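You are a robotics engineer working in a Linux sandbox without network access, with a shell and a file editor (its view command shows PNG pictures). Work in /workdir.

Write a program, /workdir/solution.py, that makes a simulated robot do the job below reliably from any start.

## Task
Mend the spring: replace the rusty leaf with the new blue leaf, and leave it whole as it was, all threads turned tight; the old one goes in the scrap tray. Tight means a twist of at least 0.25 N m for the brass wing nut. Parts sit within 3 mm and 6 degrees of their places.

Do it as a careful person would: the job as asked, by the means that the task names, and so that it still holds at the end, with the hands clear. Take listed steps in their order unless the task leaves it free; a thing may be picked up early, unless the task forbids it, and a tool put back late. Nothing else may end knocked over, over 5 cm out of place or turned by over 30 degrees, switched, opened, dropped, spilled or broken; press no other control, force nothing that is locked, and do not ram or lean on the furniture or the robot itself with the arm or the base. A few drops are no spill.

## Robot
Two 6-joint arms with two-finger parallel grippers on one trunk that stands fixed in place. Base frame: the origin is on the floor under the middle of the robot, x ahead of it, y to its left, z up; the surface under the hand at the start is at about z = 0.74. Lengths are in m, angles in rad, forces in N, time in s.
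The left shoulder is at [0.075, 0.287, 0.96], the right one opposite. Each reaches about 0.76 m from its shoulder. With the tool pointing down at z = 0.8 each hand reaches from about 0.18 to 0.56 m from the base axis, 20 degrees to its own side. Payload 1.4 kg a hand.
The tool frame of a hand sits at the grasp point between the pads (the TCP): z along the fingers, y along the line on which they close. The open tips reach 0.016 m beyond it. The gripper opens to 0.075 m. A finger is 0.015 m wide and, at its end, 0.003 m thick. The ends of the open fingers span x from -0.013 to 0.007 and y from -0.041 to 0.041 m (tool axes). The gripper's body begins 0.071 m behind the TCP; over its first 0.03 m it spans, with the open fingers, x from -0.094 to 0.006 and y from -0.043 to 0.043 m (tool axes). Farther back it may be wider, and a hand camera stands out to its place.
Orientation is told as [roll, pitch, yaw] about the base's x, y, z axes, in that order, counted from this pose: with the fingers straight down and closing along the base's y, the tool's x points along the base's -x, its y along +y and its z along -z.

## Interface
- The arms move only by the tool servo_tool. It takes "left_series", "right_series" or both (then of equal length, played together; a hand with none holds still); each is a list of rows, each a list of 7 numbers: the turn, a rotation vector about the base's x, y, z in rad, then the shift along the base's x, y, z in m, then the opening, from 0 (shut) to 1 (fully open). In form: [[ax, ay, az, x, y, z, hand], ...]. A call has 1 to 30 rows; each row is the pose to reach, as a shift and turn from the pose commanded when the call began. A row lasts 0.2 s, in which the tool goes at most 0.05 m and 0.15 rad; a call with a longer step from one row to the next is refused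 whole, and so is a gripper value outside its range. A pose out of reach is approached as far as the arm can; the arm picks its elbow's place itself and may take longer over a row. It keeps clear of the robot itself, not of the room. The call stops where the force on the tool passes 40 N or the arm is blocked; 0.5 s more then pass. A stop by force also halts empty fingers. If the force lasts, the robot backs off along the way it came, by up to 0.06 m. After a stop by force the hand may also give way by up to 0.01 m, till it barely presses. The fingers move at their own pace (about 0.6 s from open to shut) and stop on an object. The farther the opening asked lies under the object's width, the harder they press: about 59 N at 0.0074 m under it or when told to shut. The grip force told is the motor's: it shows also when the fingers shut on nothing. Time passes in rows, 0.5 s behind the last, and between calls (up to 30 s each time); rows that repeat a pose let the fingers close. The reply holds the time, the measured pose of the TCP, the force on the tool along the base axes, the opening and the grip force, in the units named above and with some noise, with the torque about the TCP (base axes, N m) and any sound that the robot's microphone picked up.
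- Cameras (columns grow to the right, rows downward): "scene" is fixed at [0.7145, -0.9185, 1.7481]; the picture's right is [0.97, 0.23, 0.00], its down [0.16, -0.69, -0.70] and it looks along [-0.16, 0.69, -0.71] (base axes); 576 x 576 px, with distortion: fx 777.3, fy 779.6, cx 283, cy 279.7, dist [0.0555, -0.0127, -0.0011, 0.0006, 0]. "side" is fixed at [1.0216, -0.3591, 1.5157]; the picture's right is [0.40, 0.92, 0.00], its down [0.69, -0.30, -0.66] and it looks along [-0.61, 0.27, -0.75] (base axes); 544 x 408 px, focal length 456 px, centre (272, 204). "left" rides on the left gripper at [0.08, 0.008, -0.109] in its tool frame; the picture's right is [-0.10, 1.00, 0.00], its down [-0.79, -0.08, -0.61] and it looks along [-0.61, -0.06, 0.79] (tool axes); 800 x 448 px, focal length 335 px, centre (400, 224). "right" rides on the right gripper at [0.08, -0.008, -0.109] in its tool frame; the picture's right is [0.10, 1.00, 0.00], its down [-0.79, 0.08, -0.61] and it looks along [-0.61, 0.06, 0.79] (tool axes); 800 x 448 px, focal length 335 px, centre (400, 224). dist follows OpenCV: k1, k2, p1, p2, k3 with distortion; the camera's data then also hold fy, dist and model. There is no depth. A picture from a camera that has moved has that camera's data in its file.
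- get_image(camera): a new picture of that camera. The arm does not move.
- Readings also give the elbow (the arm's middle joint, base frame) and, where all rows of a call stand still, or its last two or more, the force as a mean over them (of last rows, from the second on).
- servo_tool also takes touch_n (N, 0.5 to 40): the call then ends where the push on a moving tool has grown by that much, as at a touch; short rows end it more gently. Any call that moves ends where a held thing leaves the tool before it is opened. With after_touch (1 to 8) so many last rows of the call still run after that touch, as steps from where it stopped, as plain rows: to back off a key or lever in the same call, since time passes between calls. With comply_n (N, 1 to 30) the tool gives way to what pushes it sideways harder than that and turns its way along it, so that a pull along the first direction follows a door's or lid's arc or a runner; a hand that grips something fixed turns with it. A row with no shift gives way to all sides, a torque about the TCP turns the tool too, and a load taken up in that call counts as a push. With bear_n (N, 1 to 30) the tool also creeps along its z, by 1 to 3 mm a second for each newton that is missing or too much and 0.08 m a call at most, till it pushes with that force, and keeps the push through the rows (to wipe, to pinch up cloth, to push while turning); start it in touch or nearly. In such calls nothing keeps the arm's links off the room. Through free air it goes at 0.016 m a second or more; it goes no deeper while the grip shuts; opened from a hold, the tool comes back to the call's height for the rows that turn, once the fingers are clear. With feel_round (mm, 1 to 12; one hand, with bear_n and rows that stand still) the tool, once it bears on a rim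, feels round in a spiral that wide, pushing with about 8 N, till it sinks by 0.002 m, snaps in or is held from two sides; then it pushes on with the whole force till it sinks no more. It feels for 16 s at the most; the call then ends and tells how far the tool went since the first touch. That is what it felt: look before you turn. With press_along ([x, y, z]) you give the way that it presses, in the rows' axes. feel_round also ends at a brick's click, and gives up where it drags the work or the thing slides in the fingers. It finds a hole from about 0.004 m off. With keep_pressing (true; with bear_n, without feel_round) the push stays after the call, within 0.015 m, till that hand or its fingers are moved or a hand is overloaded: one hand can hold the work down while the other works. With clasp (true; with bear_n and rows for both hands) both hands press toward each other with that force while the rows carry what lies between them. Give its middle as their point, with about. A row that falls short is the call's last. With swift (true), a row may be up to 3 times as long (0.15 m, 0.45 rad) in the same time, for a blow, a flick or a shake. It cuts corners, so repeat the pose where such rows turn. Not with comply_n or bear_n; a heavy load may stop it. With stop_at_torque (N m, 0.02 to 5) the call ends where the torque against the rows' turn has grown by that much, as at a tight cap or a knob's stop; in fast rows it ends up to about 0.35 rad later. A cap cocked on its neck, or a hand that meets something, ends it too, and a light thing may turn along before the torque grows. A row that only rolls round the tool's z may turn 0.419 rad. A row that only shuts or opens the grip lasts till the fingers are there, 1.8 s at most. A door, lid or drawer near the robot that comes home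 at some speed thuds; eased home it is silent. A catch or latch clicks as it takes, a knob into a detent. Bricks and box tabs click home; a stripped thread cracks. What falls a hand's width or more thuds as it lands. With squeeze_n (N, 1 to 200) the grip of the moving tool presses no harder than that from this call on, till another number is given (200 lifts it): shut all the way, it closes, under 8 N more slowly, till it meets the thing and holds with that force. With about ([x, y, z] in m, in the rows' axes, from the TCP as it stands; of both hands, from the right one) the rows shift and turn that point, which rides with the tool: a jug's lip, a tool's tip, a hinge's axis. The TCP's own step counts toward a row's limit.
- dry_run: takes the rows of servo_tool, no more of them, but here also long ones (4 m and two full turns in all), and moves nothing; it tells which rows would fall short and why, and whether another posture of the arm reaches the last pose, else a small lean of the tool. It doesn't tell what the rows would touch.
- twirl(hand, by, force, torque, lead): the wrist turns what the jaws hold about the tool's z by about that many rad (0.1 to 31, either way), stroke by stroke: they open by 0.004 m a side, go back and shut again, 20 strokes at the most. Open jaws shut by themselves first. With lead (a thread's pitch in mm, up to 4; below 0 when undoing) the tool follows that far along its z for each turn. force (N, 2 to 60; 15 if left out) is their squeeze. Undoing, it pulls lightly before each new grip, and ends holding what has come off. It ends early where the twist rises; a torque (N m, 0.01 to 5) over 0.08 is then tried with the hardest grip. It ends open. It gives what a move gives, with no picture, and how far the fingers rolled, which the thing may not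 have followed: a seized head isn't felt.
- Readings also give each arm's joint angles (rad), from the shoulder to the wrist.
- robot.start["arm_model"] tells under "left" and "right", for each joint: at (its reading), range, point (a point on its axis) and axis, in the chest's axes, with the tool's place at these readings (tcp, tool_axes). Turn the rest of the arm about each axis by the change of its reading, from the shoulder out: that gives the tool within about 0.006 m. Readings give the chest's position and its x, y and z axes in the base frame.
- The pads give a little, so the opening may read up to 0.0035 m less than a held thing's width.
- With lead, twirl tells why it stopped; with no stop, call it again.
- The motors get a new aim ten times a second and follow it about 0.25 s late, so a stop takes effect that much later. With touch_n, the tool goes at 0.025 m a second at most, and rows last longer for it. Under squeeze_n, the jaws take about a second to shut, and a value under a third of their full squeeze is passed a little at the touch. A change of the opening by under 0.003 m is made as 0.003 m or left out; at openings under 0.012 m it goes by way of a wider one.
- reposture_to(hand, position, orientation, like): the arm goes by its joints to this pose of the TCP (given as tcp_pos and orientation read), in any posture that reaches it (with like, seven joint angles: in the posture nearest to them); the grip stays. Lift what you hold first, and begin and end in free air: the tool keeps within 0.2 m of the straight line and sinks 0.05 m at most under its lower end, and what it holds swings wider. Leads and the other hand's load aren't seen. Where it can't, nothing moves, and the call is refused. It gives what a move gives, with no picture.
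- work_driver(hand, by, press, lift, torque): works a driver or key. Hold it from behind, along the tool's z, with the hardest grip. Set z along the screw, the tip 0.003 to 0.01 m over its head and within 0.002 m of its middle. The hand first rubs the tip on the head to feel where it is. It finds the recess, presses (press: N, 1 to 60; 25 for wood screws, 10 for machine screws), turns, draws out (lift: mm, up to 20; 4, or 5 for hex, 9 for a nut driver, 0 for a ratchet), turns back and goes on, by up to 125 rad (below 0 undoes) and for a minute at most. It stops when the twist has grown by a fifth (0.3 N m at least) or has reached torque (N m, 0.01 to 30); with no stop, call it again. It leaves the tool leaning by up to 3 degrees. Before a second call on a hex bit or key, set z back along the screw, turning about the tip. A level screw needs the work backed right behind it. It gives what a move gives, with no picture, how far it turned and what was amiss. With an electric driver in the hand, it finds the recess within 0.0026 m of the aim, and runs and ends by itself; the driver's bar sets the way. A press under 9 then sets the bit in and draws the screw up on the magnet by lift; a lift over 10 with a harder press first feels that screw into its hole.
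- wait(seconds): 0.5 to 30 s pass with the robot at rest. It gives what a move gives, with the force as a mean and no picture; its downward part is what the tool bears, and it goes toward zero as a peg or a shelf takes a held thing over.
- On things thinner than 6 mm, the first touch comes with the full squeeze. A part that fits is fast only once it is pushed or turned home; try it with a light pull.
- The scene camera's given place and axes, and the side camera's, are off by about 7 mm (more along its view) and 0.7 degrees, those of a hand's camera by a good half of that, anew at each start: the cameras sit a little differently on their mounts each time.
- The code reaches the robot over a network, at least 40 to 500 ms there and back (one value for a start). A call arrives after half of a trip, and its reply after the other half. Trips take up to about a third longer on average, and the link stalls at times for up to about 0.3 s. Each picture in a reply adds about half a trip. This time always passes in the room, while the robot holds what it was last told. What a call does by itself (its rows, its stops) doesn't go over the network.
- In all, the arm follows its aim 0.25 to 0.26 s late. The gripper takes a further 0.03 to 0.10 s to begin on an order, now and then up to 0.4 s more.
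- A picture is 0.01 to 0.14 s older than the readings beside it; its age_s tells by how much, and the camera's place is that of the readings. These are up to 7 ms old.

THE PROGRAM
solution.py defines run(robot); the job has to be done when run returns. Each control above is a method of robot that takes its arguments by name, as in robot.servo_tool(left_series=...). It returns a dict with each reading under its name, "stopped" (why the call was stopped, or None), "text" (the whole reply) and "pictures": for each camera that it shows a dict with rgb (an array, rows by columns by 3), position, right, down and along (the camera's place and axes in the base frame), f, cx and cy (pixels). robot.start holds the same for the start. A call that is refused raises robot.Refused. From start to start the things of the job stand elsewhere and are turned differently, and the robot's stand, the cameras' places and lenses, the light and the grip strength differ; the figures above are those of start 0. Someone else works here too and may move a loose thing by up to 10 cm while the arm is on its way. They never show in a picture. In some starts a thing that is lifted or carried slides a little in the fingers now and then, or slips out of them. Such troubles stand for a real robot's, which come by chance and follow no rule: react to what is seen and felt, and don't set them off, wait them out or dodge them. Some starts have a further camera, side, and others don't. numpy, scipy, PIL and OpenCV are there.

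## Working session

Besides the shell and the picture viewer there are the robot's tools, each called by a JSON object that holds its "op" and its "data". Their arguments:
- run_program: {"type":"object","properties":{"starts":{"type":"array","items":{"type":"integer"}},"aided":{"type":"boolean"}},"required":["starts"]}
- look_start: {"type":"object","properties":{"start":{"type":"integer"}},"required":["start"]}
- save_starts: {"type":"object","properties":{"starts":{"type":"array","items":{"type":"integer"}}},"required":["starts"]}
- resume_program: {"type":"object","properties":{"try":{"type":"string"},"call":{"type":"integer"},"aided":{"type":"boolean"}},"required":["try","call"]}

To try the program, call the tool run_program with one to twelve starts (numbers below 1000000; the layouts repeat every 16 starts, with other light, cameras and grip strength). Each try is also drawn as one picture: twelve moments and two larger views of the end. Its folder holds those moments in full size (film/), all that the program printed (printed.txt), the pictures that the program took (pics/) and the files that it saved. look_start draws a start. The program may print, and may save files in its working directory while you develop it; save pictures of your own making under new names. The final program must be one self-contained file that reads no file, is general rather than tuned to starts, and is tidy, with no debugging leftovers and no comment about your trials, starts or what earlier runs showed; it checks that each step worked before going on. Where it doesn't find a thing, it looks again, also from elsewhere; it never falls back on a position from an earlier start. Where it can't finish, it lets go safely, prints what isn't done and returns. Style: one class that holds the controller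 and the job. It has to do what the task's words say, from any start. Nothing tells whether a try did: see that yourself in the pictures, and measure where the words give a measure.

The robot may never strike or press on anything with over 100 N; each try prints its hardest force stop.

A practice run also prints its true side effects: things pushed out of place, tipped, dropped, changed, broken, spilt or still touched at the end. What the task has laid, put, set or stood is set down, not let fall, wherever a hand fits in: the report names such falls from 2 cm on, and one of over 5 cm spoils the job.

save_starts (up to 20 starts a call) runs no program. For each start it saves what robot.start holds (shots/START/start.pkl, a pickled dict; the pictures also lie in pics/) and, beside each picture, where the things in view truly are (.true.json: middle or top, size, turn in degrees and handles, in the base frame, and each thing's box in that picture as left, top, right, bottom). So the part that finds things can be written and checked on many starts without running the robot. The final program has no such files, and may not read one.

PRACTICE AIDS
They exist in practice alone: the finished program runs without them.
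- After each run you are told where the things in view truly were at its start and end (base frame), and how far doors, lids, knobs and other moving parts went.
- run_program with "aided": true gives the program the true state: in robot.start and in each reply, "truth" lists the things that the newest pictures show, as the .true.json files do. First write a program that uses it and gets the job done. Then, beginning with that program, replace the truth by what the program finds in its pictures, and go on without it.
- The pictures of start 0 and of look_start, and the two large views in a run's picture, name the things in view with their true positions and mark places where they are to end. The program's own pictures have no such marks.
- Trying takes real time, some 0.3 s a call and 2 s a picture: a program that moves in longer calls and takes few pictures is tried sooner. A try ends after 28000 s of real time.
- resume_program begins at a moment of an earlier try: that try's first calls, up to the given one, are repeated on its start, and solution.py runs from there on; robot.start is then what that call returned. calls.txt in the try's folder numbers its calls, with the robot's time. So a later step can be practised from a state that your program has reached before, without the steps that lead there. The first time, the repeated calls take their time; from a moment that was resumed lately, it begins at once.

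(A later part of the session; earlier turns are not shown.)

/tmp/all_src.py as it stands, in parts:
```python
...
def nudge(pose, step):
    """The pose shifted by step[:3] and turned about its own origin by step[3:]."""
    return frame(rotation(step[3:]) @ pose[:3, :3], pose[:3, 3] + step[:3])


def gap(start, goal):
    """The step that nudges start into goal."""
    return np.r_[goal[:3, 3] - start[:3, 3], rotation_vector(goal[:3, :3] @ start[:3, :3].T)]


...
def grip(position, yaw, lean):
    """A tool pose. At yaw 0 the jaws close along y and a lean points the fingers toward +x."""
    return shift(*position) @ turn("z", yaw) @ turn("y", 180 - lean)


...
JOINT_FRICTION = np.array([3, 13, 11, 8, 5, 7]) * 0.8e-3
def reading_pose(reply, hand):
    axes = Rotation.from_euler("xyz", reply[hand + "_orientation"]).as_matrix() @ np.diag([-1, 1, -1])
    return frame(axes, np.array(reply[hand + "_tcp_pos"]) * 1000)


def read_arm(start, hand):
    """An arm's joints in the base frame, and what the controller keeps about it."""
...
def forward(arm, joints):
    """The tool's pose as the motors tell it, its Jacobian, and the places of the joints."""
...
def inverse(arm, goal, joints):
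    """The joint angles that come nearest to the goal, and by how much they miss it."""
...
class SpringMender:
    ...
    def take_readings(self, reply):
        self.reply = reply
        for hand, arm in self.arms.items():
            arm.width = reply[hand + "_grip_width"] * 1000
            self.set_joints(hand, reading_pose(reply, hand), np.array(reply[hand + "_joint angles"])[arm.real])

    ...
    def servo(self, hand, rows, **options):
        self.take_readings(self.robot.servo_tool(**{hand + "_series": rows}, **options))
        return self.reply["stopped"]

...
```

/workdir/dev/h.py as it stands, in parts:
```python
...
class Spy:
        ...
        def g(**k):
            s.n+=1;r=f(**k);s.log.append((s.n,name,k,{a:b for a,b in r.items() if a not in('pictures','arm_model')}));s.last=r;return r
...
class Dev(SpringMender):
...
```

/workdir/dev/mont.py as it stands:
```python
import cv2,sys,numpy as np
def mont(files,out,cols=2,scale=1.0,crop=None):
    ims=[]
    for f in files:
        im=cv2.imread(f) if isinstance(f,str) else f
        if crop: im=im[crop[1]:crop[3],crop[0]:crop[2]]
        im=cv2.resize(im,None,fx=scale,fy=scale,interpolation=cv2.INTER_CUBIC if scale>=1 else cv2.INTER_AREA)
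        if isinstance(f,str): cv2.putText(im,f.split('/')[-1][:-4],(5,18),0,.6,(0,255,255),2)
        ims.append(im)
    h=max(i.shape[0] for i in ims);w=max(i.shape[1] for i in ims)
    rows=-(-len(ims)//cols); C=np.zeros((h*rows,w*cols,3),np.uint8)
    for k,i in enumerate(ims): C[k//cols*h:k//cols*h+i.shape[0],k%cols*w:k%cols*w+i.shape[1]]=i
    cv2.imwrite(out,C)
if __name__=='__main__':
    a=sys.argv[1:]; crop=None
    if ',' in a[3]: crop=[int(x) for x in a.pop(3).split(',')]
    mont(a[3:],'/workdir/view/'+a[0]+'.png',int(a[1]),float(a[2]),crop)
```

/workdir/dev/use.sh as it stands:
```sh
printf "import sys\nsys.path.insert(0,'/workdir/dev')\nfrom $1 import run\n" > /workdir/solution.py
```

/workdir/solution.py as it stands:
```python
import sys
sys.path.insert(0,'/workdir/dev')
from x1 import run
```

```bash
cd /workdir; cat runs/005_start0/printed.txt | cut -c1-170 | head -90; cat runs/005_start0/calls.txt | head -5; ls runs/005_start0 | head -40 | tr '\n' ' '
```

```text
    fit  gripper n 566 score 0.00 agree 0.81 [0.3 0.1 -0.1 | 0.11 -0.26 -0.33] 0.0s
    fit  gripper n 565 score 0.00 agree 0.83 [-0.1 -0.5 0.1 | -0.20 0.03 -0.01] 0.0s
    fit 000_left stand n 609 score 0.80 agree 0.86 [9.0 -10.1 3.3 | 0.26 -5.64 -3.38] 0.4s
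    fit 000_right stand n 810 score 0.87 agree 0.90 [13.5 7.4 -0.8 | -2.21 2.31 0.36] 0.4s
  #1 t6 r -> (178 -423 240) off [-0.5 -1.3 -3.6 | -0.22 -0.06 0.06] F [-2. -1. -2.] M [-0.02  0.04 -0.04] w 75.0 
  #2 t9 l -> (-108 -60 165) off [0.8 0.6 0.3 | -0.15 -0.16 0.13] F [-4.  0. -1.] M [-0.02  0.02 -0.01] w 32.4 
    fit 003_left stand n 1448 score 0.88 agree 0.84 [-0.7 -4.7 -0.5 | 0.60 -1.29 -0.05] 0.6s
    fit 003_left left pin n 98 score 0.96 agree 0.80 [-0.3 -3.6 4.4 | 3.41 -0.12 -0.14] 0.1s
    meas left pin True (-108.3 -44.9 86.8 | 5.2 -0.1 -0.1) 
  #4 t11 l -> (-108 -49 124) off [-1.2 -0.4 -1.6 | -0.25 0.04 -0.02] F [1. 1. 2.] M [-0.03  0.06 -0.02] w 32.4 
    fit 005_left stand n 1702 score 0.85 agree 0.76 [-0.7 -0.1 0.4 | -0.04 0.10 0.09] 0.5s
    fit 005_left left pin n 130 score 0.89 agree 0.75 [-0.1 -1.4 -0.7 | 4.18 -0.65 0.50] 0.1s
    meas left pin True (-108.4 -46.2 86.0 | 9.4 -0.8 0.3) 
  #6 t14 l -> (-109 -46 98) off [-2.5 -0.3 -0.5 | -0.11 0.04 0.32] F [-1.  1.  1.] M [-0.08  0.06 -0.04] w 32.4 
  #7 t15 l -> (-109 -46 98) off [-0.1 0.3 -2.7 | 0.07 0.24 -0.08] F [-3.  1. -0.] M [-0.06 -0.01 -0.02] w 32.4 
  #8 t16 l -> (-109 -46 98) off [-0.5 -0.5 -0.5 | 0.07 0.57 -0.02] F [-1.  0. -1.] M [-0.07 -0.01 -0.03] w 32.4 
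  #9 t17 l -> (-109 -46 98) off [-0.6 -0.1 -0.2 | 0.03 0.14 -0.03] F [ 3. -1. -0.] M [-0.05  0.01  0.  ] w 32.4 
    fit 010_left stand n 1837 score 0.84 agree 0.68 [-0.1 0.7 0.9 | -0.21 -0.03 0.18] 0.5s
    fit 010_left left pin n 107 score 0.82 agree 0.62 [-0.2 -0.5 -1.4 | 1.56 -1.11 -3.14] 0.1s
    meas left pin True (-108.6 -46.5 84.5 | 11.0 -1.4 -3.0) 
  #11 t19 l -> (-109 -47 97) off [-0.6 0.1 1.5 | 0.33 -0.20 0.52] F [ 3. -1. -2.] M [-0.01  0.04  0.01] w 32.4 
  #12 t20 l -> (-109 -47 97) off [-1.6 0.8 -1.2 | 0.24 0.29 -0.36] F [-2.  0.  1.] M [ 0.04 -0.01  0.05] w 32.4 
  #13 t22 l -> (-109 -47 97) off [0.4 0.1 0.9 | 0.24 0.12 -0.38] F [-3.  2.  1.] M [-0.   -0.01 -0.04] w 32.4 
  #14 t23 l -> (-109 -47 97) off [-0.7 0.0 -0.8 | -0.02 0.02 -0.03] F [2. 0. 1.] M [ 0.    0.03 -0.03] w 32.4 
  #15 t24 l -> (-109 -47 97) off [0.9 -0.1 1.2 | 0.03 -0.07 -0.10] F [-3.  1.  0.] M [-0.01  0.   -0.04] w 32.4 
  #16 t25 l -> (-109 -47 97) off [0.1 0.4 -1.1 | -0.13 -0.22 -0.02] F [ 1. -0.  2.] M [0.02 0.02 0.03] w 32.4 
  #17 t26 l -> (-109 -47 97) off [0.1 -0.8 -0.6 | -0.13 -0.08 -0.08] F [-2.  0.  0.] M [ 0.01 -0.01 -0.01] w 32.4 
  #18 t27 l -> (-109 -47 97) off [0.1 -0.2 -0.3 | 0.01 -0.21 0.20] F [-3.  1. -0.] M [-0.02  0.01 -0.04] w 32.4 
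== checkpoint pin0 call 18
  #19 open left 0 -> 12.7 f 59
    fit 020_left stand n 1845 score 0.87 agree 0.69 [0.3 0.0 -0.1 | 0.04 0.03 0.05] 0.5s
    fit 020_left left pin n 68 score 0.82 agree 0.76 [0.0 1.0 -1.0 | -1.01 -2.11 -4.63] 0.1s
    meas left pin True (-108.5 -45.3 83.7 | 10.2 -2.6 -8.0) 
  #21 t31 l -> (-109 -57 96) off [0.9 -0.8 1.1 | -0.26 0.11 0.10] F [-1.  1.  0.] M [-0.   -0.03  0.02] w 12.7 
  #22 t32 l -> (-109 -77 96) off [0.1 -1.0 0.6 | -0.43 0.37 0.09] F [-3.  1. -1.] M [-0.06 -0.04  0.02] w 12.7 
  #23 t34 l -> (-109 -112 96) off [2.2 -0.4 0.6 | 0.24 -0.17 0.02] F [-5.  2. -0.] M [-0.09  0.02 -0.02] w 12.7 
    fit 024_left stand n 1546 score 0.87 agree 0.74 [0.2 -2.9 -0.9 | -0.54 0.15 -0.09] 0.5s
    fit 024_left left pin n 51 score 0.84 agree 0.98 [-0.7 1.9 -0.6 | -9.14 3.09 5.81] 0.1s
    meas left pin True (-106.9 -105.7 84.8 | 1.6 -0.3 -1.8) in hand (4.8 0.1 12.3 | 144.9 -1.7 -90.0)
== checkpoint pin1 call 24
  #25 t36 l -> (-108 -99 97) off [1.2 0.8 0.2 | 0.90 -0.43 -0.05] F [ 1. -2. -0.] M [ 0.01 -0.01  0.02] w 12.7 
  #26 t38 l -> (-108 -99 97) off [-3.0 1.5 -0.5 | 0.14 0.53 0.16] F [ 2. -0. -1.] M [ 0.01 -0.05  0.03] w 12.7 
  #27 t39 l -> (-108 -99 97) off [3.1 -1.2 2.0 | -0.36 -0.47 -0.21] F [-2.  1. -0.] M [ 0.05 -0.01  0.04] w 12.7 
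  #28 t40 l -> (-108 -99 97) off [-1.2 -1.3 0.3 | -0.22 0.28 0.20] F [1. 1. 0.] M [-0.08  0.   -0.01] w 12.7 
  #29 t41 l -> (-108 -99 97) off [-0.8 0.3 -0.1 | -0.20 0.19 0.13] F [-1.  0. -0.] M [-0.04 -0.03 -0.01] w 12.7 
  #30 t42 l -> (-108 -99 97) off [1.1 -0.3 -0.1 | 0.17 -0.27 -0.13] F [-0.  0.  2.] M [-0.05  0.04  0.04] w 12.7 
  #31 t43 l -> (-108 -99 97) off [-2.0 0.5 -0.8 | 0.20 0.35 -0.09] F [1. 0. 1.] M [ 0.02 -0.02  0.  ] w 12.7 
  #32 t44 l -> (-108 -99 97) off [3.2 1.2 1.2 | 0.10 -0.79 0.43] F [ 2. -1. -1.] M [ 0.01 -0.    0.01] w 12.7 
  #33 t46 l -> (-108 -99 97) off [-1.9 -0.2 -0.6 | 0.14 0.39 -0.17] F [-0.  0.  0.] M [-0.01 -0.04 -0.01] w 12.7 
    fit 034_left stand n 1566 score 0.86 agree 0.73 [0.2 0.4 -0.1 | -0.06 0.03 -0.02] 0.5s
    fit 034_left left pin n 53 score 0.91 agree 0.98 [0.0 0.3 -0.1 | 0.01 -0.03 -0.34] 0.0s
    meas left pin True (-110.1 -96.1 83.5 | 0.2 0.4 -0.5) in hand (4.6 0.1 12.5 | 144.9 -1.5 -89.8)
  #35 t48 l -> (-108 -99 97) off [1.4 0.6 1.8 | 0.01 -0.25 0.21] F [-4.  1.  0.] M [ 0.03 -0.03 -0.05] w 12.7 
  #36 t49 l -> (-108 -99 97) off [1.4 -0.4 -0.9 | -0.04 -0.00 -0.31] F [0. 1. 0.] M [ 0.05 -0.01  0.03] w 12.7 
  #37 t50 l -> (-108 -99 97) off [-1.7 -0.6 -0.9 | 0.11 0.37 0.07] F [ 3. -1. -1.] M [ 0.01  0.01 -0.02] w 12.7 
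  #38 t51 l -> (-108 -99 97) off [-0.8 0.4 1.2 | -0.13 -0.01 0.11] F [ 3. -1. -2.] M [ 0.02 -0.04  0.01] w 12.7 
  #39 t52 l -> (-108 -99 97) off [1.5 -0.3 0.9 | -0.20 -0.34 -0.24] F [-2. -0.  0.] M [ 0.01 -0.04  0.02] w 12.7 
  #40 t53 l -> (-108 -99 97) off [0.1 -1.0 1.0 | -0.09 -0.11 0.21] F [-2.  2. -1.] M [-0.06 -0.01  0.  ] w 12.7 
  #41 t54 l -> (-108 -99 97) off [-1.9 0.6 -1.8 | -0.09 0.23 -0.02] F [-0.  0.  0.] M [-0.03  0.01  0.03] w 12.7 
  #42 t56 l -> (-108 -99 97) off [-1.8 0.1 -1.2 | -0.01 0.13 0.08] F [-3.  1. -0.] M [-0.03  0.    0.01] w 12.7 
    fit 043_left stand n 1566 score 0.86 agree 0.74 [0.1 0.8 0.2 | -0.02 -0.02 0.12] 0.5s
    fit 043_left left pin n 53 score 0.92 agree 1.00 [0.1 0.1 -0.1 | 0.07 0.11 0.03] 0.0s
    meas left pin True (-109.5 -96.4 82.5 | 0.1 0.3 -0.0) in hand (4.5 0.0 12.6 | 144.9 -1.6 -89.7)
  #44 t58 l -> (-108 -89 97) off [0.6 -0.1 0.2 | 0.10 0.06 0.22] F [ 4. -1. -1.] M [-0.02  0.02  0.03] w 12.7 
    fit 045_left stand n 1638 score 0.85 agree 0.73 [0.1 1.5 0.6 | 0.06 -0.10 0.18] 0.5s
    fit 045_left left pin n 45 score 0.92 agree 1.00 [-0.0 0.0 0.0 | -0.63 -0.23 -0.34] 0.0s
    meas left pin True (-107.5 -86.0 83.9 | -0.6 -0.0 -0.3) in hand (4.5 0.1 12.6 | 144.3 -1.2 -89.6)
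  #46 t61 l -> (-108 -69 97) off [-0.2 0.2 -0.6 | -0.10 -0.17 -0.33] F [ 2. -1. -1.] M [-0.03  0.02  0.02] w 12.7 
    fit 047_left stand n 1704 score 0.86 agree 0.71 [0.4 -0.1 -0.1 | -0.13 0.04 -0.04] 0.5s
    fit 047_left left pin n 40 score 0.94 agree 0.97 [0.0 -0.2 0.1 | -0.14 -0.40 -0.16] 0.0s
    meas left pin True (-108.0 -64.6 83.2 | -0.1 -0.5 -0.5) in hand (4.6 0.0 12.5 | 144.2 -0.8 -89.7)
  #48 t64 l -> (-108 -59 97) off [-0.5 -2.0 0.8 | -0.49 0.16 -0.29] F [ 0. -0. -2.] M [-0.03  0.    0.03] w 12.7 
    fit 049_left stand n 1725 score 0.86 agree 0.70 [-0.5 0.4 -0.0 | -0.04 0.11 0.11] 0.5s
    fit 049_left left pin n 39 score 0.95 agree 0.97 [-0.0 -0.1 0.1 | 0.09 0.09 0.52] 0.0s
    meas left pin True (-108.1 -57.0 84.7 | -0.3 0.2 0.1) in hand (4.6 0.1 12.4 | 144.3 -1.2 -90.0)
  #50 t66 l -> (-108 -45 97) off [-1.0 -0.5 0.7 | -0.44 0.16 -0.02] F [ 3. -2. -2.] M [-0.06  0.03  0.03] w 12.7 
    fit 051_left stand n 1783 score 0.86 agree 0.70 [-0.4 0.3 0.4 | -0.03 -0.02 0.01] 0.5s
    fit 051_left left pin n 39 score 0.96 agree 0.97 [-0.0 -0.1 0.0 | -0.25 0.19 0.47] 0.0s
    meas left pin True (-108.7 -42.8 84.4 | -0.7 0.4 0.3) in hand (4.6 0.1 12.3 | 144.0 -1.6 -90.3)
  #52 t70 l -> (-108 -109 97) off [0.8 1.0 5.4 | -0.27 -0.54 0.43] F [-2.  2.  1.] M [-0.11 -0.01  0.  ] w 12.7 
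  #53 t72 l -> (-30 -153 40) off [-2.2 0.0 0.2 | 0.53 -0.13 0.17] F [0. 0. 1.] M [-0.02  0.04 -0.03] w 12.7 
    fit 054_left stand n 1036 score 0.84 agree 0.71 [1.0 -1.6 0.6 | -0.03 -0.15 -0.05] 0.4s
    fit 054_left left pin n 57 score 0.94 agree 0.91 [0.0 0.4 -0.3 | 1.01 -0.05 -0.90] 0.0s
    meas left pin True (-33.1 -147.7 25.9 | 1.6 0.0 -0.7) in hand (4.5 0.1 12.8 | 145.0 -1.1 -89.6)
  #55 t75 l -> (-30 -154 19) off [0.9 2.0 2.1 | 0.94 0.05 -0.16] F [-3.  1.  2.] M [ 0.05  0.05 -0.01] w 12.7 
    fit 056_left stand n 1043 score 0.83 agree 0.67 [0.5 1.3 -0.4 | 0.14 -0.06 0.22] 0.3s
  #57 open left 32 -> 31.7 f 0
  #58 t78 l -> (-30 -154 70) off [-1.1 2.1 -1.5 | 0.05 0.66 0.01] F [ 2. -1. -2.] M [ 0.04 -0.01 -0.04] w 31.7 
    fit 059_left stand n 1135 score 0.86 agree 0.76 [0.3 2.6 2.0 | 0.00 -0.08 0.22] 0.4s
    fit 059_left left pin n 128 score 0.94 agree 0.88 [-3.3 -3.3 4.4 | -2.79 -1.21 -0.02] 0.1s
1 6.4 s servo_tool
2 8.9 s servo_tool
3 9.1 s get_image
4 11.3 s servo_tool
5 11.5 s get_image
calls.txt cp_pin0.pkl cp_pin1.pkl cp_pin2.pkl film film.png log.pkl ov_000_left.jpg ov_000_right.jpg ov_003_left.jpg ov_005_left.jpg ov_010_left.jpg ov_020_left.jpg ov_024_left.jpg ov_034_left.jpg ov_043_left.jpg ov_045_left.jpg ov_047_left.jpg ov_049_left.jpg ov_051_left.jpg ov_054_left.jpg ov_056_left.jpg ov_059_left.jpg pics printed.txt solution.py 
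```

```bash
cd /workdir; R=runs/005_start0; python3 dev/mont.py a 3 1.0 560,200,1100,620 $R/ov_003_left.jpg $R/ov_005_left.jpg $R/ov_010_left.jpg $R/ov_043_left.jpg $R/ov_051_left.jpg $R/ov_059_left.jpg; ls $R/pics | head
```

```text
000_left.json
000_left.png
000_right.json
000_right.png
000_scene.json
000_scene.png
000_side.json
000_side.png
004_left.json
004_left.png
```

View /workdir/view/a.png

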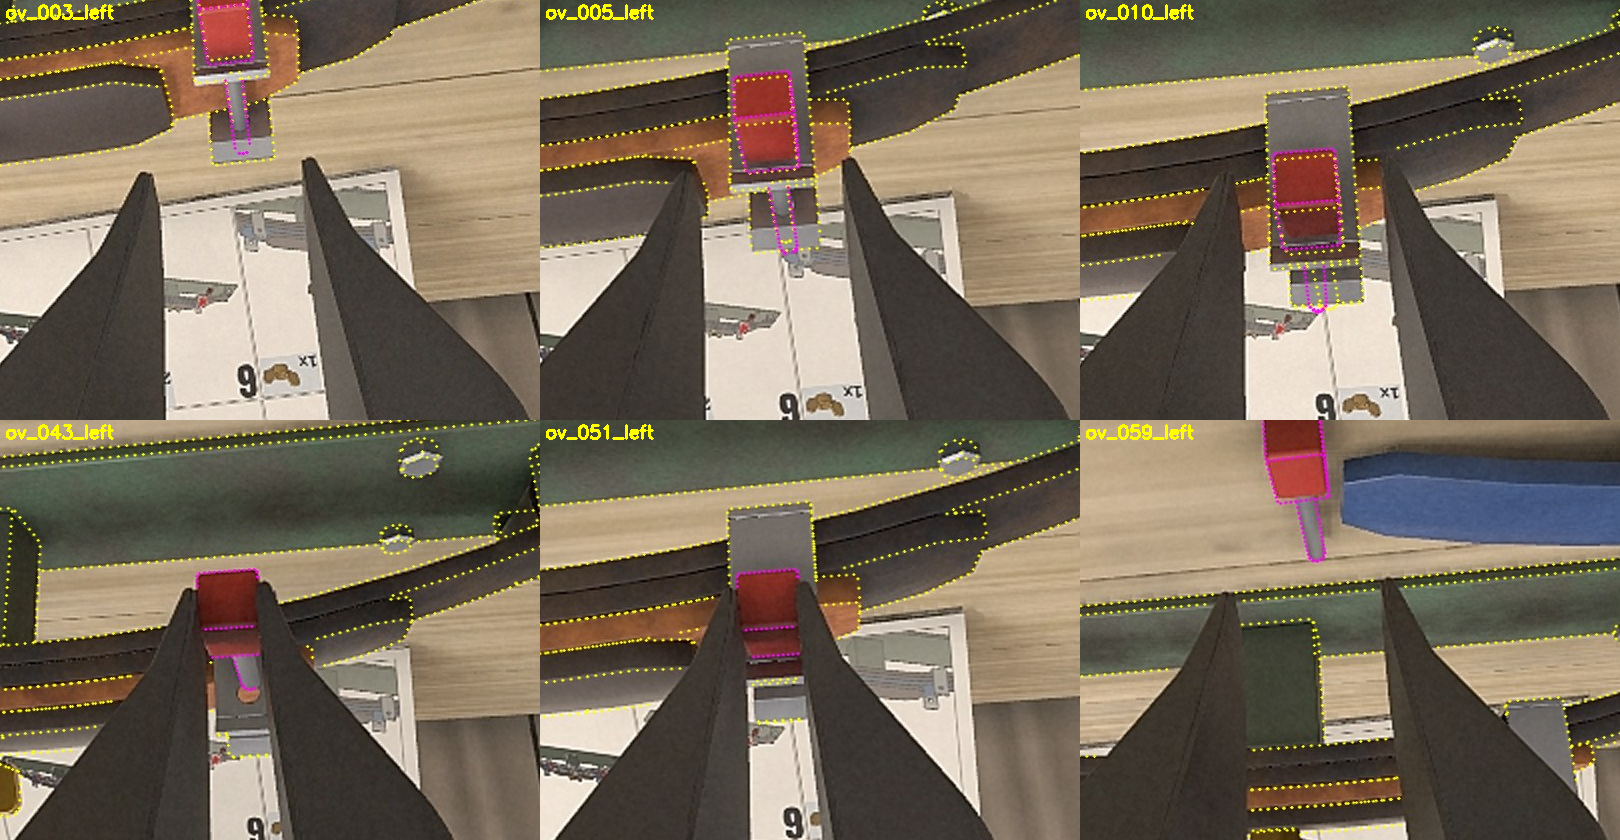

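```bash
cd /workdir; cat > dev/an3.py <<'EOF'
from h import *
def series(run,hand,start):
    log,sight,base,arms=pickle.load(open(run+'/log.pkl','rb'));st=pickle.load(open(f'/workdir/shots/{start}/start.pkl','rb'));arm=read_arm(st,hand)
    cmd=reading_pose(st,hand);qc=qm=inverse(arm,cmd,arm.joints)[0];out=[]
    for n,name,k,r in log:
        if name!='servo_tool' or hand+'_series' not in k: continue
        row=np.array(k[hand+'_series'][-1]);cmd=nudge(cmd,np.r_[row[3:6]*1e3,row[:3]])
        q=inverse(arm,reading_pose(r,hand),np.array(r[hand+'_joint angles'])[arm.real])[0];c=inverse(arm,cmd,q)[0]
        J=forward(arm,q)[1];tau=J.T@np.r_[np.array(r[hand+'_force'])*1e-3,r[hand+'_moment']]
        out.append((n,c-qc,q-qm,c-q,tau));qc,qm=c,q
    return out
if __name__=='__main__':
    f=lambda a:' '.join('%5.1f'%x if abs(x)<99 else '%5.0f'%x for x in a)
    for n,dc,dm,lag,tau in series(sys.argv[1],'left',int(sys.argv[2])): print('%3d'%n,'dc',f(dc*1e3),'| dm',f(dm*1e3),'| lag',f(lag*1e3),'| tau',f(tau))
EOF
python3 dev/an3.py runs/005_start0 0
```

```text
  2 dc  96.0   190   164  -433   489   847 | dm  90.7   181   170  -428   483   841 | lag   5.3   9.5  -6.1  -5.2   6.5   6.3 | tau  -0.2   0.5   1.3   0.9   0.0  -0.2
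  4 dc  19.1  30.6   160  -190  73.2  16.1 | dm  18.6  29.4   152  -196  67.9  13.1 | lag   5.9  10.7   1.5   1.4  11.8   9.3 | tau  -0.2  -0.6  -0.7  -0.2   0.2  -0.0
  6 dc  26.6  48.4  60.6 -92.4  76.1  43.6 | dm  27.4  43.6  62.9 -88.0  75.0  49.9 | lag   5.1  15.6  -0.9  -3.0  12.9   3.0 | tau  -0.2  -0.2   0.1   0.2   0.1  -0.1
  7 dc  -1.0   4.6 -17.5  -0.5   2.1 -11.3 | dm  -0.3  12.1  -7.6  -6.1   3.1  -9.0 | lag   4.4   8.1 -10.7   2.6  11.9   0.7 | tau  -0.4   0.4   1.0   0.6   0.1  -0.1
  8 dc   1.0 -20.8  -1.3  12.9  -8.0  11.2 | dm   2.1   0.1 -10.0  17.8  -0.2   3.8 | lag   3.3 -12.9  -2.1  -2.3   4.1   8.1 | tau  -0.0   0.5   0.6   0.2  -0.1  -0.1
  9 dc  -4.8  -7.6  17.7 -12.9  -0.9 -11.2 | dm  -1.3  -7.3   9.2 -10.4  -0.5  -1.8 | lag  -0.1 -13.2   6.5  -4.8   3.7  -1.4 | tau   0.5  -0.3  -1.0  -0.7  -0.2   0.1
 11 dc  14.5 -24.9  46.3 -65.0  30.7 -54.4 | dm  12.7 -25.7  43.4 -55.6  30.0 -39.7 | lag   1.8 -12.3   9.3 -14.3   4.3 -16.0 | tau   0.6   0.2  -0.8  -0.7  -0.3   0.1
 12 dc  -4.9  20.6   1.4  -9.2  -8.1 -14.4 | dm  -3.3   1.6   9.5 -16.2  -2.9 -23.2 | lag   0.2   6.7   1.2  -7.3  -0.9  -7.3 | tau  -0.2  -0.1   0.5   0.4   0.1  -0.0
 13 dc   4.8   1.3 -17.7  12.8  -3.4  11.2 | dm   1.9   0.5 -10.5   7.9   0.4   1.9 | lag   3.1   7.4  -6.0  -2.4  -4.7   2.1 | tau  -0.7   0.1   0.8   0.6   0.3  -0.1
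 14 dc  -4.7   0.5  17.6  -8.1  -3.9   7.0 | dm  -1.5   0.1   6.7  -5.1  -4.3   6.1 | lag  -0.1   7.8   5.0  -5.5  -4.2   3.0 | tau   0.0  -0.5  -0.8  -0.4   0.1   0.0
 15 dc   1.7   0.6 -17.6   8.1   3.6   0.7 | dm   0.8  -0.4  -8.5   6.9   1.0  -0.7 | lag   0.9   8.9  -4.2  -4.3  -1.6   4.4 | tau  -0.3   0.4   1.2   0.8   0.1  -0.2
 16 dc  -1.7   0.9  17.6 -12.7  -3.6   1.5 | dm  -2.7  -0.1  10.2 -13.6  -3.0  -1.4 | lag   1.9   9.8   3.2  -3.4  -2.2   7.4 | tau   0.1  -0.6  -0.8  -0.3   0.1   0.1
 17 dc   4.8   1.1 -17.6  12.7   8.0   2.7 | dm   3.3   0.8  -3.9   7.1   0.1   2.6 | lag   3.3  10.1 -10.5   2.2   5.7   7.5 | tau  -0.2   0.2   0.7   0.4   0.1  -0.1
 18 dc  -4.8   0.1  -2.3   3.8   2.2   0.3 | dm  -0.4  -0.2  -0.3   1.6   2.8   5.7 | lag  -1.1  10.4 -12.5   4.4   5.1   2.1 | tau  -0.3   0.4   1.0   0.7   0.0  -0.2
 19 dc  -0.0  -0.0   0.0  -0.0   0.0  -0.0 | dm  -1.9  -0.8   0.7  -1.5  -0.5  -4.1 | lag   0.8  11.2 -13.2   5.9   5.6   6.2 | tau  -0.6   0.3   0.7   0.4   0.2  -0.0
 21 dc  33.7   6.6 -10.5  24.9   2.2  41.2 | dm  29.9  10.6 -20.9  36.8  -2.5  39.6 | lag   4.6   7.2  -2.8  -5.9  10.2   7.8 | tau  -0.4  -0.0   0.3   0.2   0.2  -0.0
 22 dc  57.3  16.3 -25.3  51.3   5.8  71.4 | dm  56.5  17.1 -25.3  52.7  -2.8  69.5 | lag   5.5   6.4  -2.9  -7.3  18.8   9.8 | tau  -0.5   0.7   1.4   0.8   0.0  -0.1
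 23 dc  99.0  38.1 -58.4  93.6   4.6   123 | dm   101  39.7 -57.0  82.9   8.7   124 | lag   3.4   4.8  -4.2   3.4  14.8   7.9 | tau  -0.6   0.8   2.0   1.3  -0.0  -0.2
 25 dc -43.5 -23.4  13.0 -14.3 -30.9 -22.6 | dm -35.9  -5.4   6.3  -9.0 -11.6  -8.6 | lag  -4.1 -13.2   2.5  -2.0  -4.5  -6.1 | tau   0.5  -0.0  -0.4  -0.4  -0.2   0.1
 26 dc  -4.8  -2.4   0.0  13.1 -16.3  -6.7 | dm  -6.9  -3.7   5.2   8.9 -15.6  -6.0 | lag  -2.0 -11.9  -2.7   2.2  -5.1  -6.7 | tau  -0.0   0.1  -0.5  -0.5   0.0   0.1
 27 dc   4.8  11.7 -17.6 -12.9  -0.6  -0.8 | dm   1.8  -1.0 -12.1  -9.4  -4.9  -6.2 | lag   1.0   0.8  -8.2  -1.3  -0.9  -1.3 | tau  -0.4   0.4   0.9   0.6   0.1  -0.1
 28 dc   0.4   8.8  17.8  12.9   8.0  11.1 | dm   2.5   3.0   3.6  13.4  -1.0  11.7 | lag  -1.1   6.7   6.0  -1.8   8.2  -1.8 | tau  -0.3  -0.3  -0.3  -0.1   0.1   0.0
 29 dc  -4.8  -6.6   3.5 -12.9   5.2 -11.3 | dm  -4.3  -1.3   3.8  -7.6   1.4  -6.6 | lag  -1.6   1.4   5.7  -7.1  12.1  -6.5 | tau  -0.1   0.1   0.3   0.1  -0.0  -0.0
 30 dc   4.8   5.4  -3.0  -2.7   4.0   3.8 | dm   4.3   1.4  -0.2  -7.5   7.7   0.7 | lag  -1.1   5.5   2.9  -2.4   8.3  -3.3 | tau  -0.2  -0.7  -0.3   0.1   0.1   0.0
 31 dc  -4.8  -7.3  -1.0  12.9  -8.0  -2.4 | dm  -1.4  -1.0   4.8   6.2  -1.5  -1.2 | lag  -4.4  -0.8  -2.9   4.4   1.7  -4.5 | tau  -0.0  -0.6  -0.8  -0.4   0.2   0.1
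 32 dc  -0.7   2.2 -13.8 -12.6  -2.3   8.6 | dm  -3.7   0.1  -9.3  -6.8   1.7   6.9 | lag  -1.4   1.2  -7.4  -1.4  -2.3  -2.8 | tau   0.4  -0.0  -0.5  -0.4  -0.2   0.1
 33 dc   4.8   0.5  17.7  12.7  -4.0  -9.9 | dm   5.3   0.3   7.3   8.9  -2.9  -6.8 | lag  -1.9   1.4   3.0   2.4  -3.5  -6.0 | tau  -0.1  -0.2   0.0   0.1   0.1  -0.0
 35 dc  -4.9   8.2 -23.2   7.9  -2.2  18.8 | dm  -4.8   1.8 -14.5   7.4  -1.6   9.0 | lag  -2.0   7.8  -5.7   2.9  -4.0   3.8 | tau  -0.4   0.3   1.2   0.9   0.2  -0.2
 36 dc   4.8   1.0  17.7 -12.8  -0.9 -11.2 | dm   2.0   5.4   3.5  -9.9  -1.0  -8.7 | lag   0.7   3.4   8.4   0.0  -3.9   1.3 | tau  -0.2  -0.1  -0.1  -0.0   0.2   0.0
 37 dc   0.0 -20.8   2.7  12.8   1.1  11.2 | dm   2.9  -1.3   2.7  12.1   0.4  11.6 | lag  -2.1 -16.0   8.4   0.8  -3.2   0.9 | tau   0.3   0.1  -0.7  -0.7  -0.1   0.1
 38 dc  -4.8  -2.9   0.0 -12.8  -1.1 -11.2 | dm  -4.5  -8.2   2.2  -4.1  -2.3  -4.9 | lag  -2.5 -10.7   6.2  -7.9  -2.0  -5.4 | tau   0.4   0.1  -0.8  -0.8  -0.2   0.2
 39 dc   4.8  20.8 -17.4  -2.7   8.0  -0.0 | dm   0.7   1.5  -1.5  -9.6   0.3  -6.5 | lag   1.7   8.6  -9.7  -1.0   5.7   1.1 | tau   0.2   0.0   0.6   0.5  -0.1  -0.1
 40 dc   1.0   3.8  -0.6  12.8   1.8  11.2 | dm   3.3   2.9  -4.2  13.3   0.0  13.6 | lag  -0.6   9.4  -6.2  -1.5   7.4  -1.4 | tau  -0.5   0.4   0.8   0.4   0.1  -0.1
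 41 dc  -4.8   0.8  17.7 -12.9   1.7 -11.2 | dm  -4.2  -0.5  13.0 -12.5  -0.4 -10.0 | lag  -1.3  10.6  -1.5  -1.9   9.5  -2.6 | tau  -0.1  -0.1  -0.0   0.0   0.0   0.0
 42 dc   4.8   1.4 -17.7  12.9   2.1  11.3 | dm   2.4  -0.0  -1.8   3.4   1.3   5.2 | lag   1.2  12.0 -17.4   7.5  10.3   3.5 | tau  -0.2   0.5   1.1   0.6  -0.1  -0.1
 44 dc -37.1 -35.6  31.1 -39.2   2.9 -48.6 | dm -32.3  -8.2   5.3 -20.2   4.6 -34.5 | lag  -3.7 -15.4   8.3 -11.4   8.6 -10.6 | tau   0.4  -0.1  -1.2  -0.9  -0.2   0.2
 46 dc -54.5 -16.9  25.0 -40.9  16.7 -58.9 | dm -55.7 -20.3  34.1 -53.4  15.2 -67.4 | lag  -2.4 -12.0  -0.7   1.2  10.1  -2.1 | tau   0.4   0.2  -0.4  -0.4  -0.2   0.1
 48 dc -28.1   7.9 -15.1   1.2   2.7 -31.5 | dm -25.8   1.0  -8.3   2.9  -5.2 -28.7 | lag  -4.8  -5.1  -7.5  -0.5  18.0  -4.9 | tau   0.1   0.5   0.2  -0.1  -0.2   0.0
 50 dc -40.8 -27.3  38.3 -52.3   7.6 -56.3 | dm -43.4 -14.7  22.7 -40.8   1.4 -56.5 | lag  -2.2 -17.8   8.1 -12.0  24.2  -4.7 | tau   0.7   0.4  -0.7  -0.7  -0.4   0.2
 52 dc   192  77.8  -103   168 -10.4   233 | dm   184  46.1 -86.7   154  -7.5   221 | lag   5.5  13.9  -8.2   2.3  21.3   7.2 | tau  -0.7  -0.0   0.6   0.5   0.2  -0.1
 53 dc  57.6   425  -437  74.2  -8.5  67.8 | dm  66.1   421  -438  75.5   2.4  75.6 | lag  -2.9  18.8  -6.8   0.9  10.4  -0.5 | tau  -0.1  -0.5  -0.3   0.0   0.1  -0.0
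 55 dc  -7.7  44.2 -13.4 -46.1 -26.7   9.6 | dm  -7.5  48.0 -14.7 -35.3 -11.0  -0.2 | lag  -3.1  15.0  -5.4  -9.9  -5.4   9.3 | tau  -0.3  -0.2   0.8   0.9   0.2  -0.2
 57 dc   0.0  -0.0   0.0  -0.0   0.0   0.0 | dm   0.5  -0.9   1.1 -11.9   1.2   3.0 | lag  -3.6  15.9  -6.6   2.0  -6.6   6.2 | tau  -0.0  -0.4  -0.0   0.2   0.1  -0.1
 58 dc  -0.6  -108 -54.0   150 -18.8 -12.4 | dm  -5.4 -84.4 -47.5   144 -20.3 -10.3 | lag   1.2  -7.5 -13.1   8.0  -5.1   4.2 | tau   0.4   0.5  -0.4  -0.6  -0.1   0.1
```

```bash
cd /workdir; cat > dev/x2.py <<'EOF'
from h import *
def run(robot):
    s=Dev(Spy(robot));h='left';arm=s.arms[h]
    f=lambda a:' '.join('%5.1f'%x if abs(x)<99 else '%5.0f'%x for x in a)
    qc=arm.joints.copy()
    def go(qs,tag=''):
        nonlocal qc
        P0=forward(arm,qc)[0];q0=arm.joints
        rows=[[*map(float,g[3:]),*map(float,g[:3]/1e3),1.] for g in(gap(P0,forward(arm,q)[0]) for q in qs)]
        s.servo(h,rows);d=qs[-1]-qc;qc=qs[-1];J=forward(arm,qc)[1];r=s.reply
        print('%-6s'%tag,'dc',f(d*1e3),'| dm',f((arm.joints-q0)*1e3),'| lag',f((qc-arm.joints)*1e3),'| tau',f(J.T@np.r_[np.array(r[h+'_force'])*1e-3,r[h+'_moment']]),'| mm',f(gap(forward(arm,qc)[0],forward(arm,arm.joints)[0])[:3]))
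    q1=inverse(arm,grip((380,150,900),20,20),qc)[0]
    go(list(np.linspace(qc,q1,15)[1:]))
    for k in range(3): go([qc],'hold')
    go([qc]*15,'hold15')
    s.take_readings(robot.wait(seconds=10));go([qc],'wait')
    E=np.eye(6)*1e-3
    for j in(2,3):
        for d in(5,5,5,5,5,-5,-5,-5,-5,-5): go([qc+E[j]*d],'j%d'%j)
    for k in range(4):
        go(list(np.linspace(qc,q1+(-1)**k*.04,4)[1:]),'away')
        go(list(np.linspace(qc,q1,11)[1:]),'slow')
    for k in range(4):
        go(list(np.linspace(qc,q1+(-1)**k*.04,4)[1:]),'away')
        go([q1+JOINT_FRICTION/.8*1.8*(1-i/12)*(1 if i//2%2 else -1) for i in range(13)],'dith')
EOF
sh dev/use.sh x2
```

```text
(no output)
```

{"op": "run_program", "data": {"starts": [0], "aided": true}}

```text
start 0: the program crashed; ended at 58 s after 37 calls; force stops 0; side effects: none; picture: runs/006_start0/film.png
truly, at the start (base frame, m): long black leaf middle [0.47, 0.046, 0.804], turned -45.0 degrees; blue leaf middle [0.281, 0.096, 0.749], turned -50.0 degrees; short black leaf middle [0.47, 0.046, 0.826], turned -45.0 degrees; red clip pin middle [0.389, 0.118, 0.824], turned -45.0 degrees; red clip pin middle [0.542, -0.035, 0.824], turned -45.0 degrees; brass wing nut middle [0.47, 0.046, 0.844], turned -45.0 degrees; rusty leaf middle [0.47, 0.046, 0.815], turned -45.0 degrees; scrap top [0.566, -0.24, 0.744], turned -45.0 degrees; scrap tray middle [0.566, -0.24, 0.752], turned -45.0 degrees
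truly, at the end (base frame, m): long black leaf middle [0.47, 0.046, 0.804], turned -45.0 degrees; blue leaf middle [0.281, 0.096, 0.749], turned -50.0 degrees; short black leaf middle [0.47, 0.046, 0.826], turned -45.0 degrees; red clip pin middle [0.389, 0.118, 0.824], turned -45.0 degrees; red clip pin middle [0.542, -0.035, 0.824], turned -45.0 degrees; brass wing nut middle [0.47, 0.046, 0.844], turned -45.0 degrees; rusty leaf middle [0.47, 0.046, 0.815], turned -45.0 degrees; scrap top [0.566, -0.24, 0.744], turned -45.0 degrees; leaflet middle [0.69, 0.267, 0.873], turned -39.0 degrees; scrap tray middle [0.566, -0.24, 0.752], turned -45.0 degrees
au  -0.1   1.0   1.9   1.1   0.0  -0.1 | mm  -3.6   1.4  -6.8
slow   dc  40.0  40.0  40.0  40.0  40.0  40.0 | dm  30.2  13.4  36.7  25.9  17.9  25.2 | lag   5.4  12.0  -0.8   4.1  12.2   7.0 | tau  -0.0  -0.6  -1.2  -0.7   0.0   0.0 | mm   1.1  -0.5   3.8
away   dc  40.0  40.0  40.0  40.0  40.0  40.0 | dm  40.5  39.1  37.6  40.9  41.4  38.6 | lag   4.9  12.9   1.6   3.3  10.8   8.4 | tau  -0.4   0.3   1.2   0.8   0.2  -0.2 | mm   1.8  -1.0   4.3
slow   dc -40.0 -40.0 -40.0 -40.0 -40.0 -40.0 | dm -33.4 -17.5 -32.2 -28.7 -26.1 -27.0 | lag  -1.7  -9.6  -6.2  -8.0  -3.0  -4.6 | tau   0.2   0.3   0.0  -0.1  -0.1   0.1 | mm  -4.0   1.8  -5.0
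away   dc -40.0 -40.0 -40.0 -40.0 -40.0 -40.0 | dm -41.0 -44.0 -30.9 -44.5 -38.3 -44.0 | lag  -0.6  -5.6 -15.4  -3.5  -4.8  -0.6 | tau   0.2   1.1   1.0   0.2  -0.1  -0.0 | mm  -4.8   2.8  -6.7
slow   dc  40.0  40.0  40.0  40.0  40.0  40.0 | dm  41.0  22.8  20.9  29.2  30.3  38.9 | lag  -1.6  11.6   3.8   7.3   4.9   0.5 | tau  -0.2  -0.3  -0.0   0.1   0.1  -0.0 | mm   2.6  -2.9   5.1
away   dc  40.0  40.0  40.0  40.0  40.0  40.0 | dm  36.4  37.5  43.1  40.7  37.1  36.2 | lag   1.9  14.1   0.7   6.6   7.8   4.3 | tau  -0.4  -0.1   0.5   0.5   0.2  -0.2 | mm   2.2  -1.9   4.5
Traceback (most recent call last):
  File "/workdir/dev/x2.py", line 25, in run
    go([q1+JOINT_FRICTION/.8*1.8*(1-i/12)*(1 if i//2%2 else -1) for i in range(13)],'dith')
    ~~^^^^^^^^^^^^^^^^^^^^^^^^^^^^^^^^^^^^^^^^^^^^^^^^^^^^^^^^^^^^^^^^^^^^^^^^^^^^^^^^^^^^^
  File "/workdir/dev/x2.py", line 10, in go
    s.servo(h,rows);d=qs[-1]-qc;qc=qs[-1];J=forward(arm,qc)[1];r=s.reply
    ~~~~~~~^^^^^^^^
  File "/tmp/all_src.py", line 617, in servo
    self.take_readings(self.robot.servo_tool(**{hand + "_series": rows}, **options))
                       ~~~~~~~~~~~~~~~~~~~~~^^^^^^^^^^^^^^^^^^^^^^^^^^^^^^^^^^^^^^^
  File "/workdir/dev/h.py", line 30, in g
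    s.n+=1;r=f(**k);s.log.append((s.n,name,k,{a:b for a,b in r.items() if a not in('pictures','arm_model')}));s.last=r;return r
             ~^^^^^
Refused: row 1 steps farther than a row can; nothing moved
```

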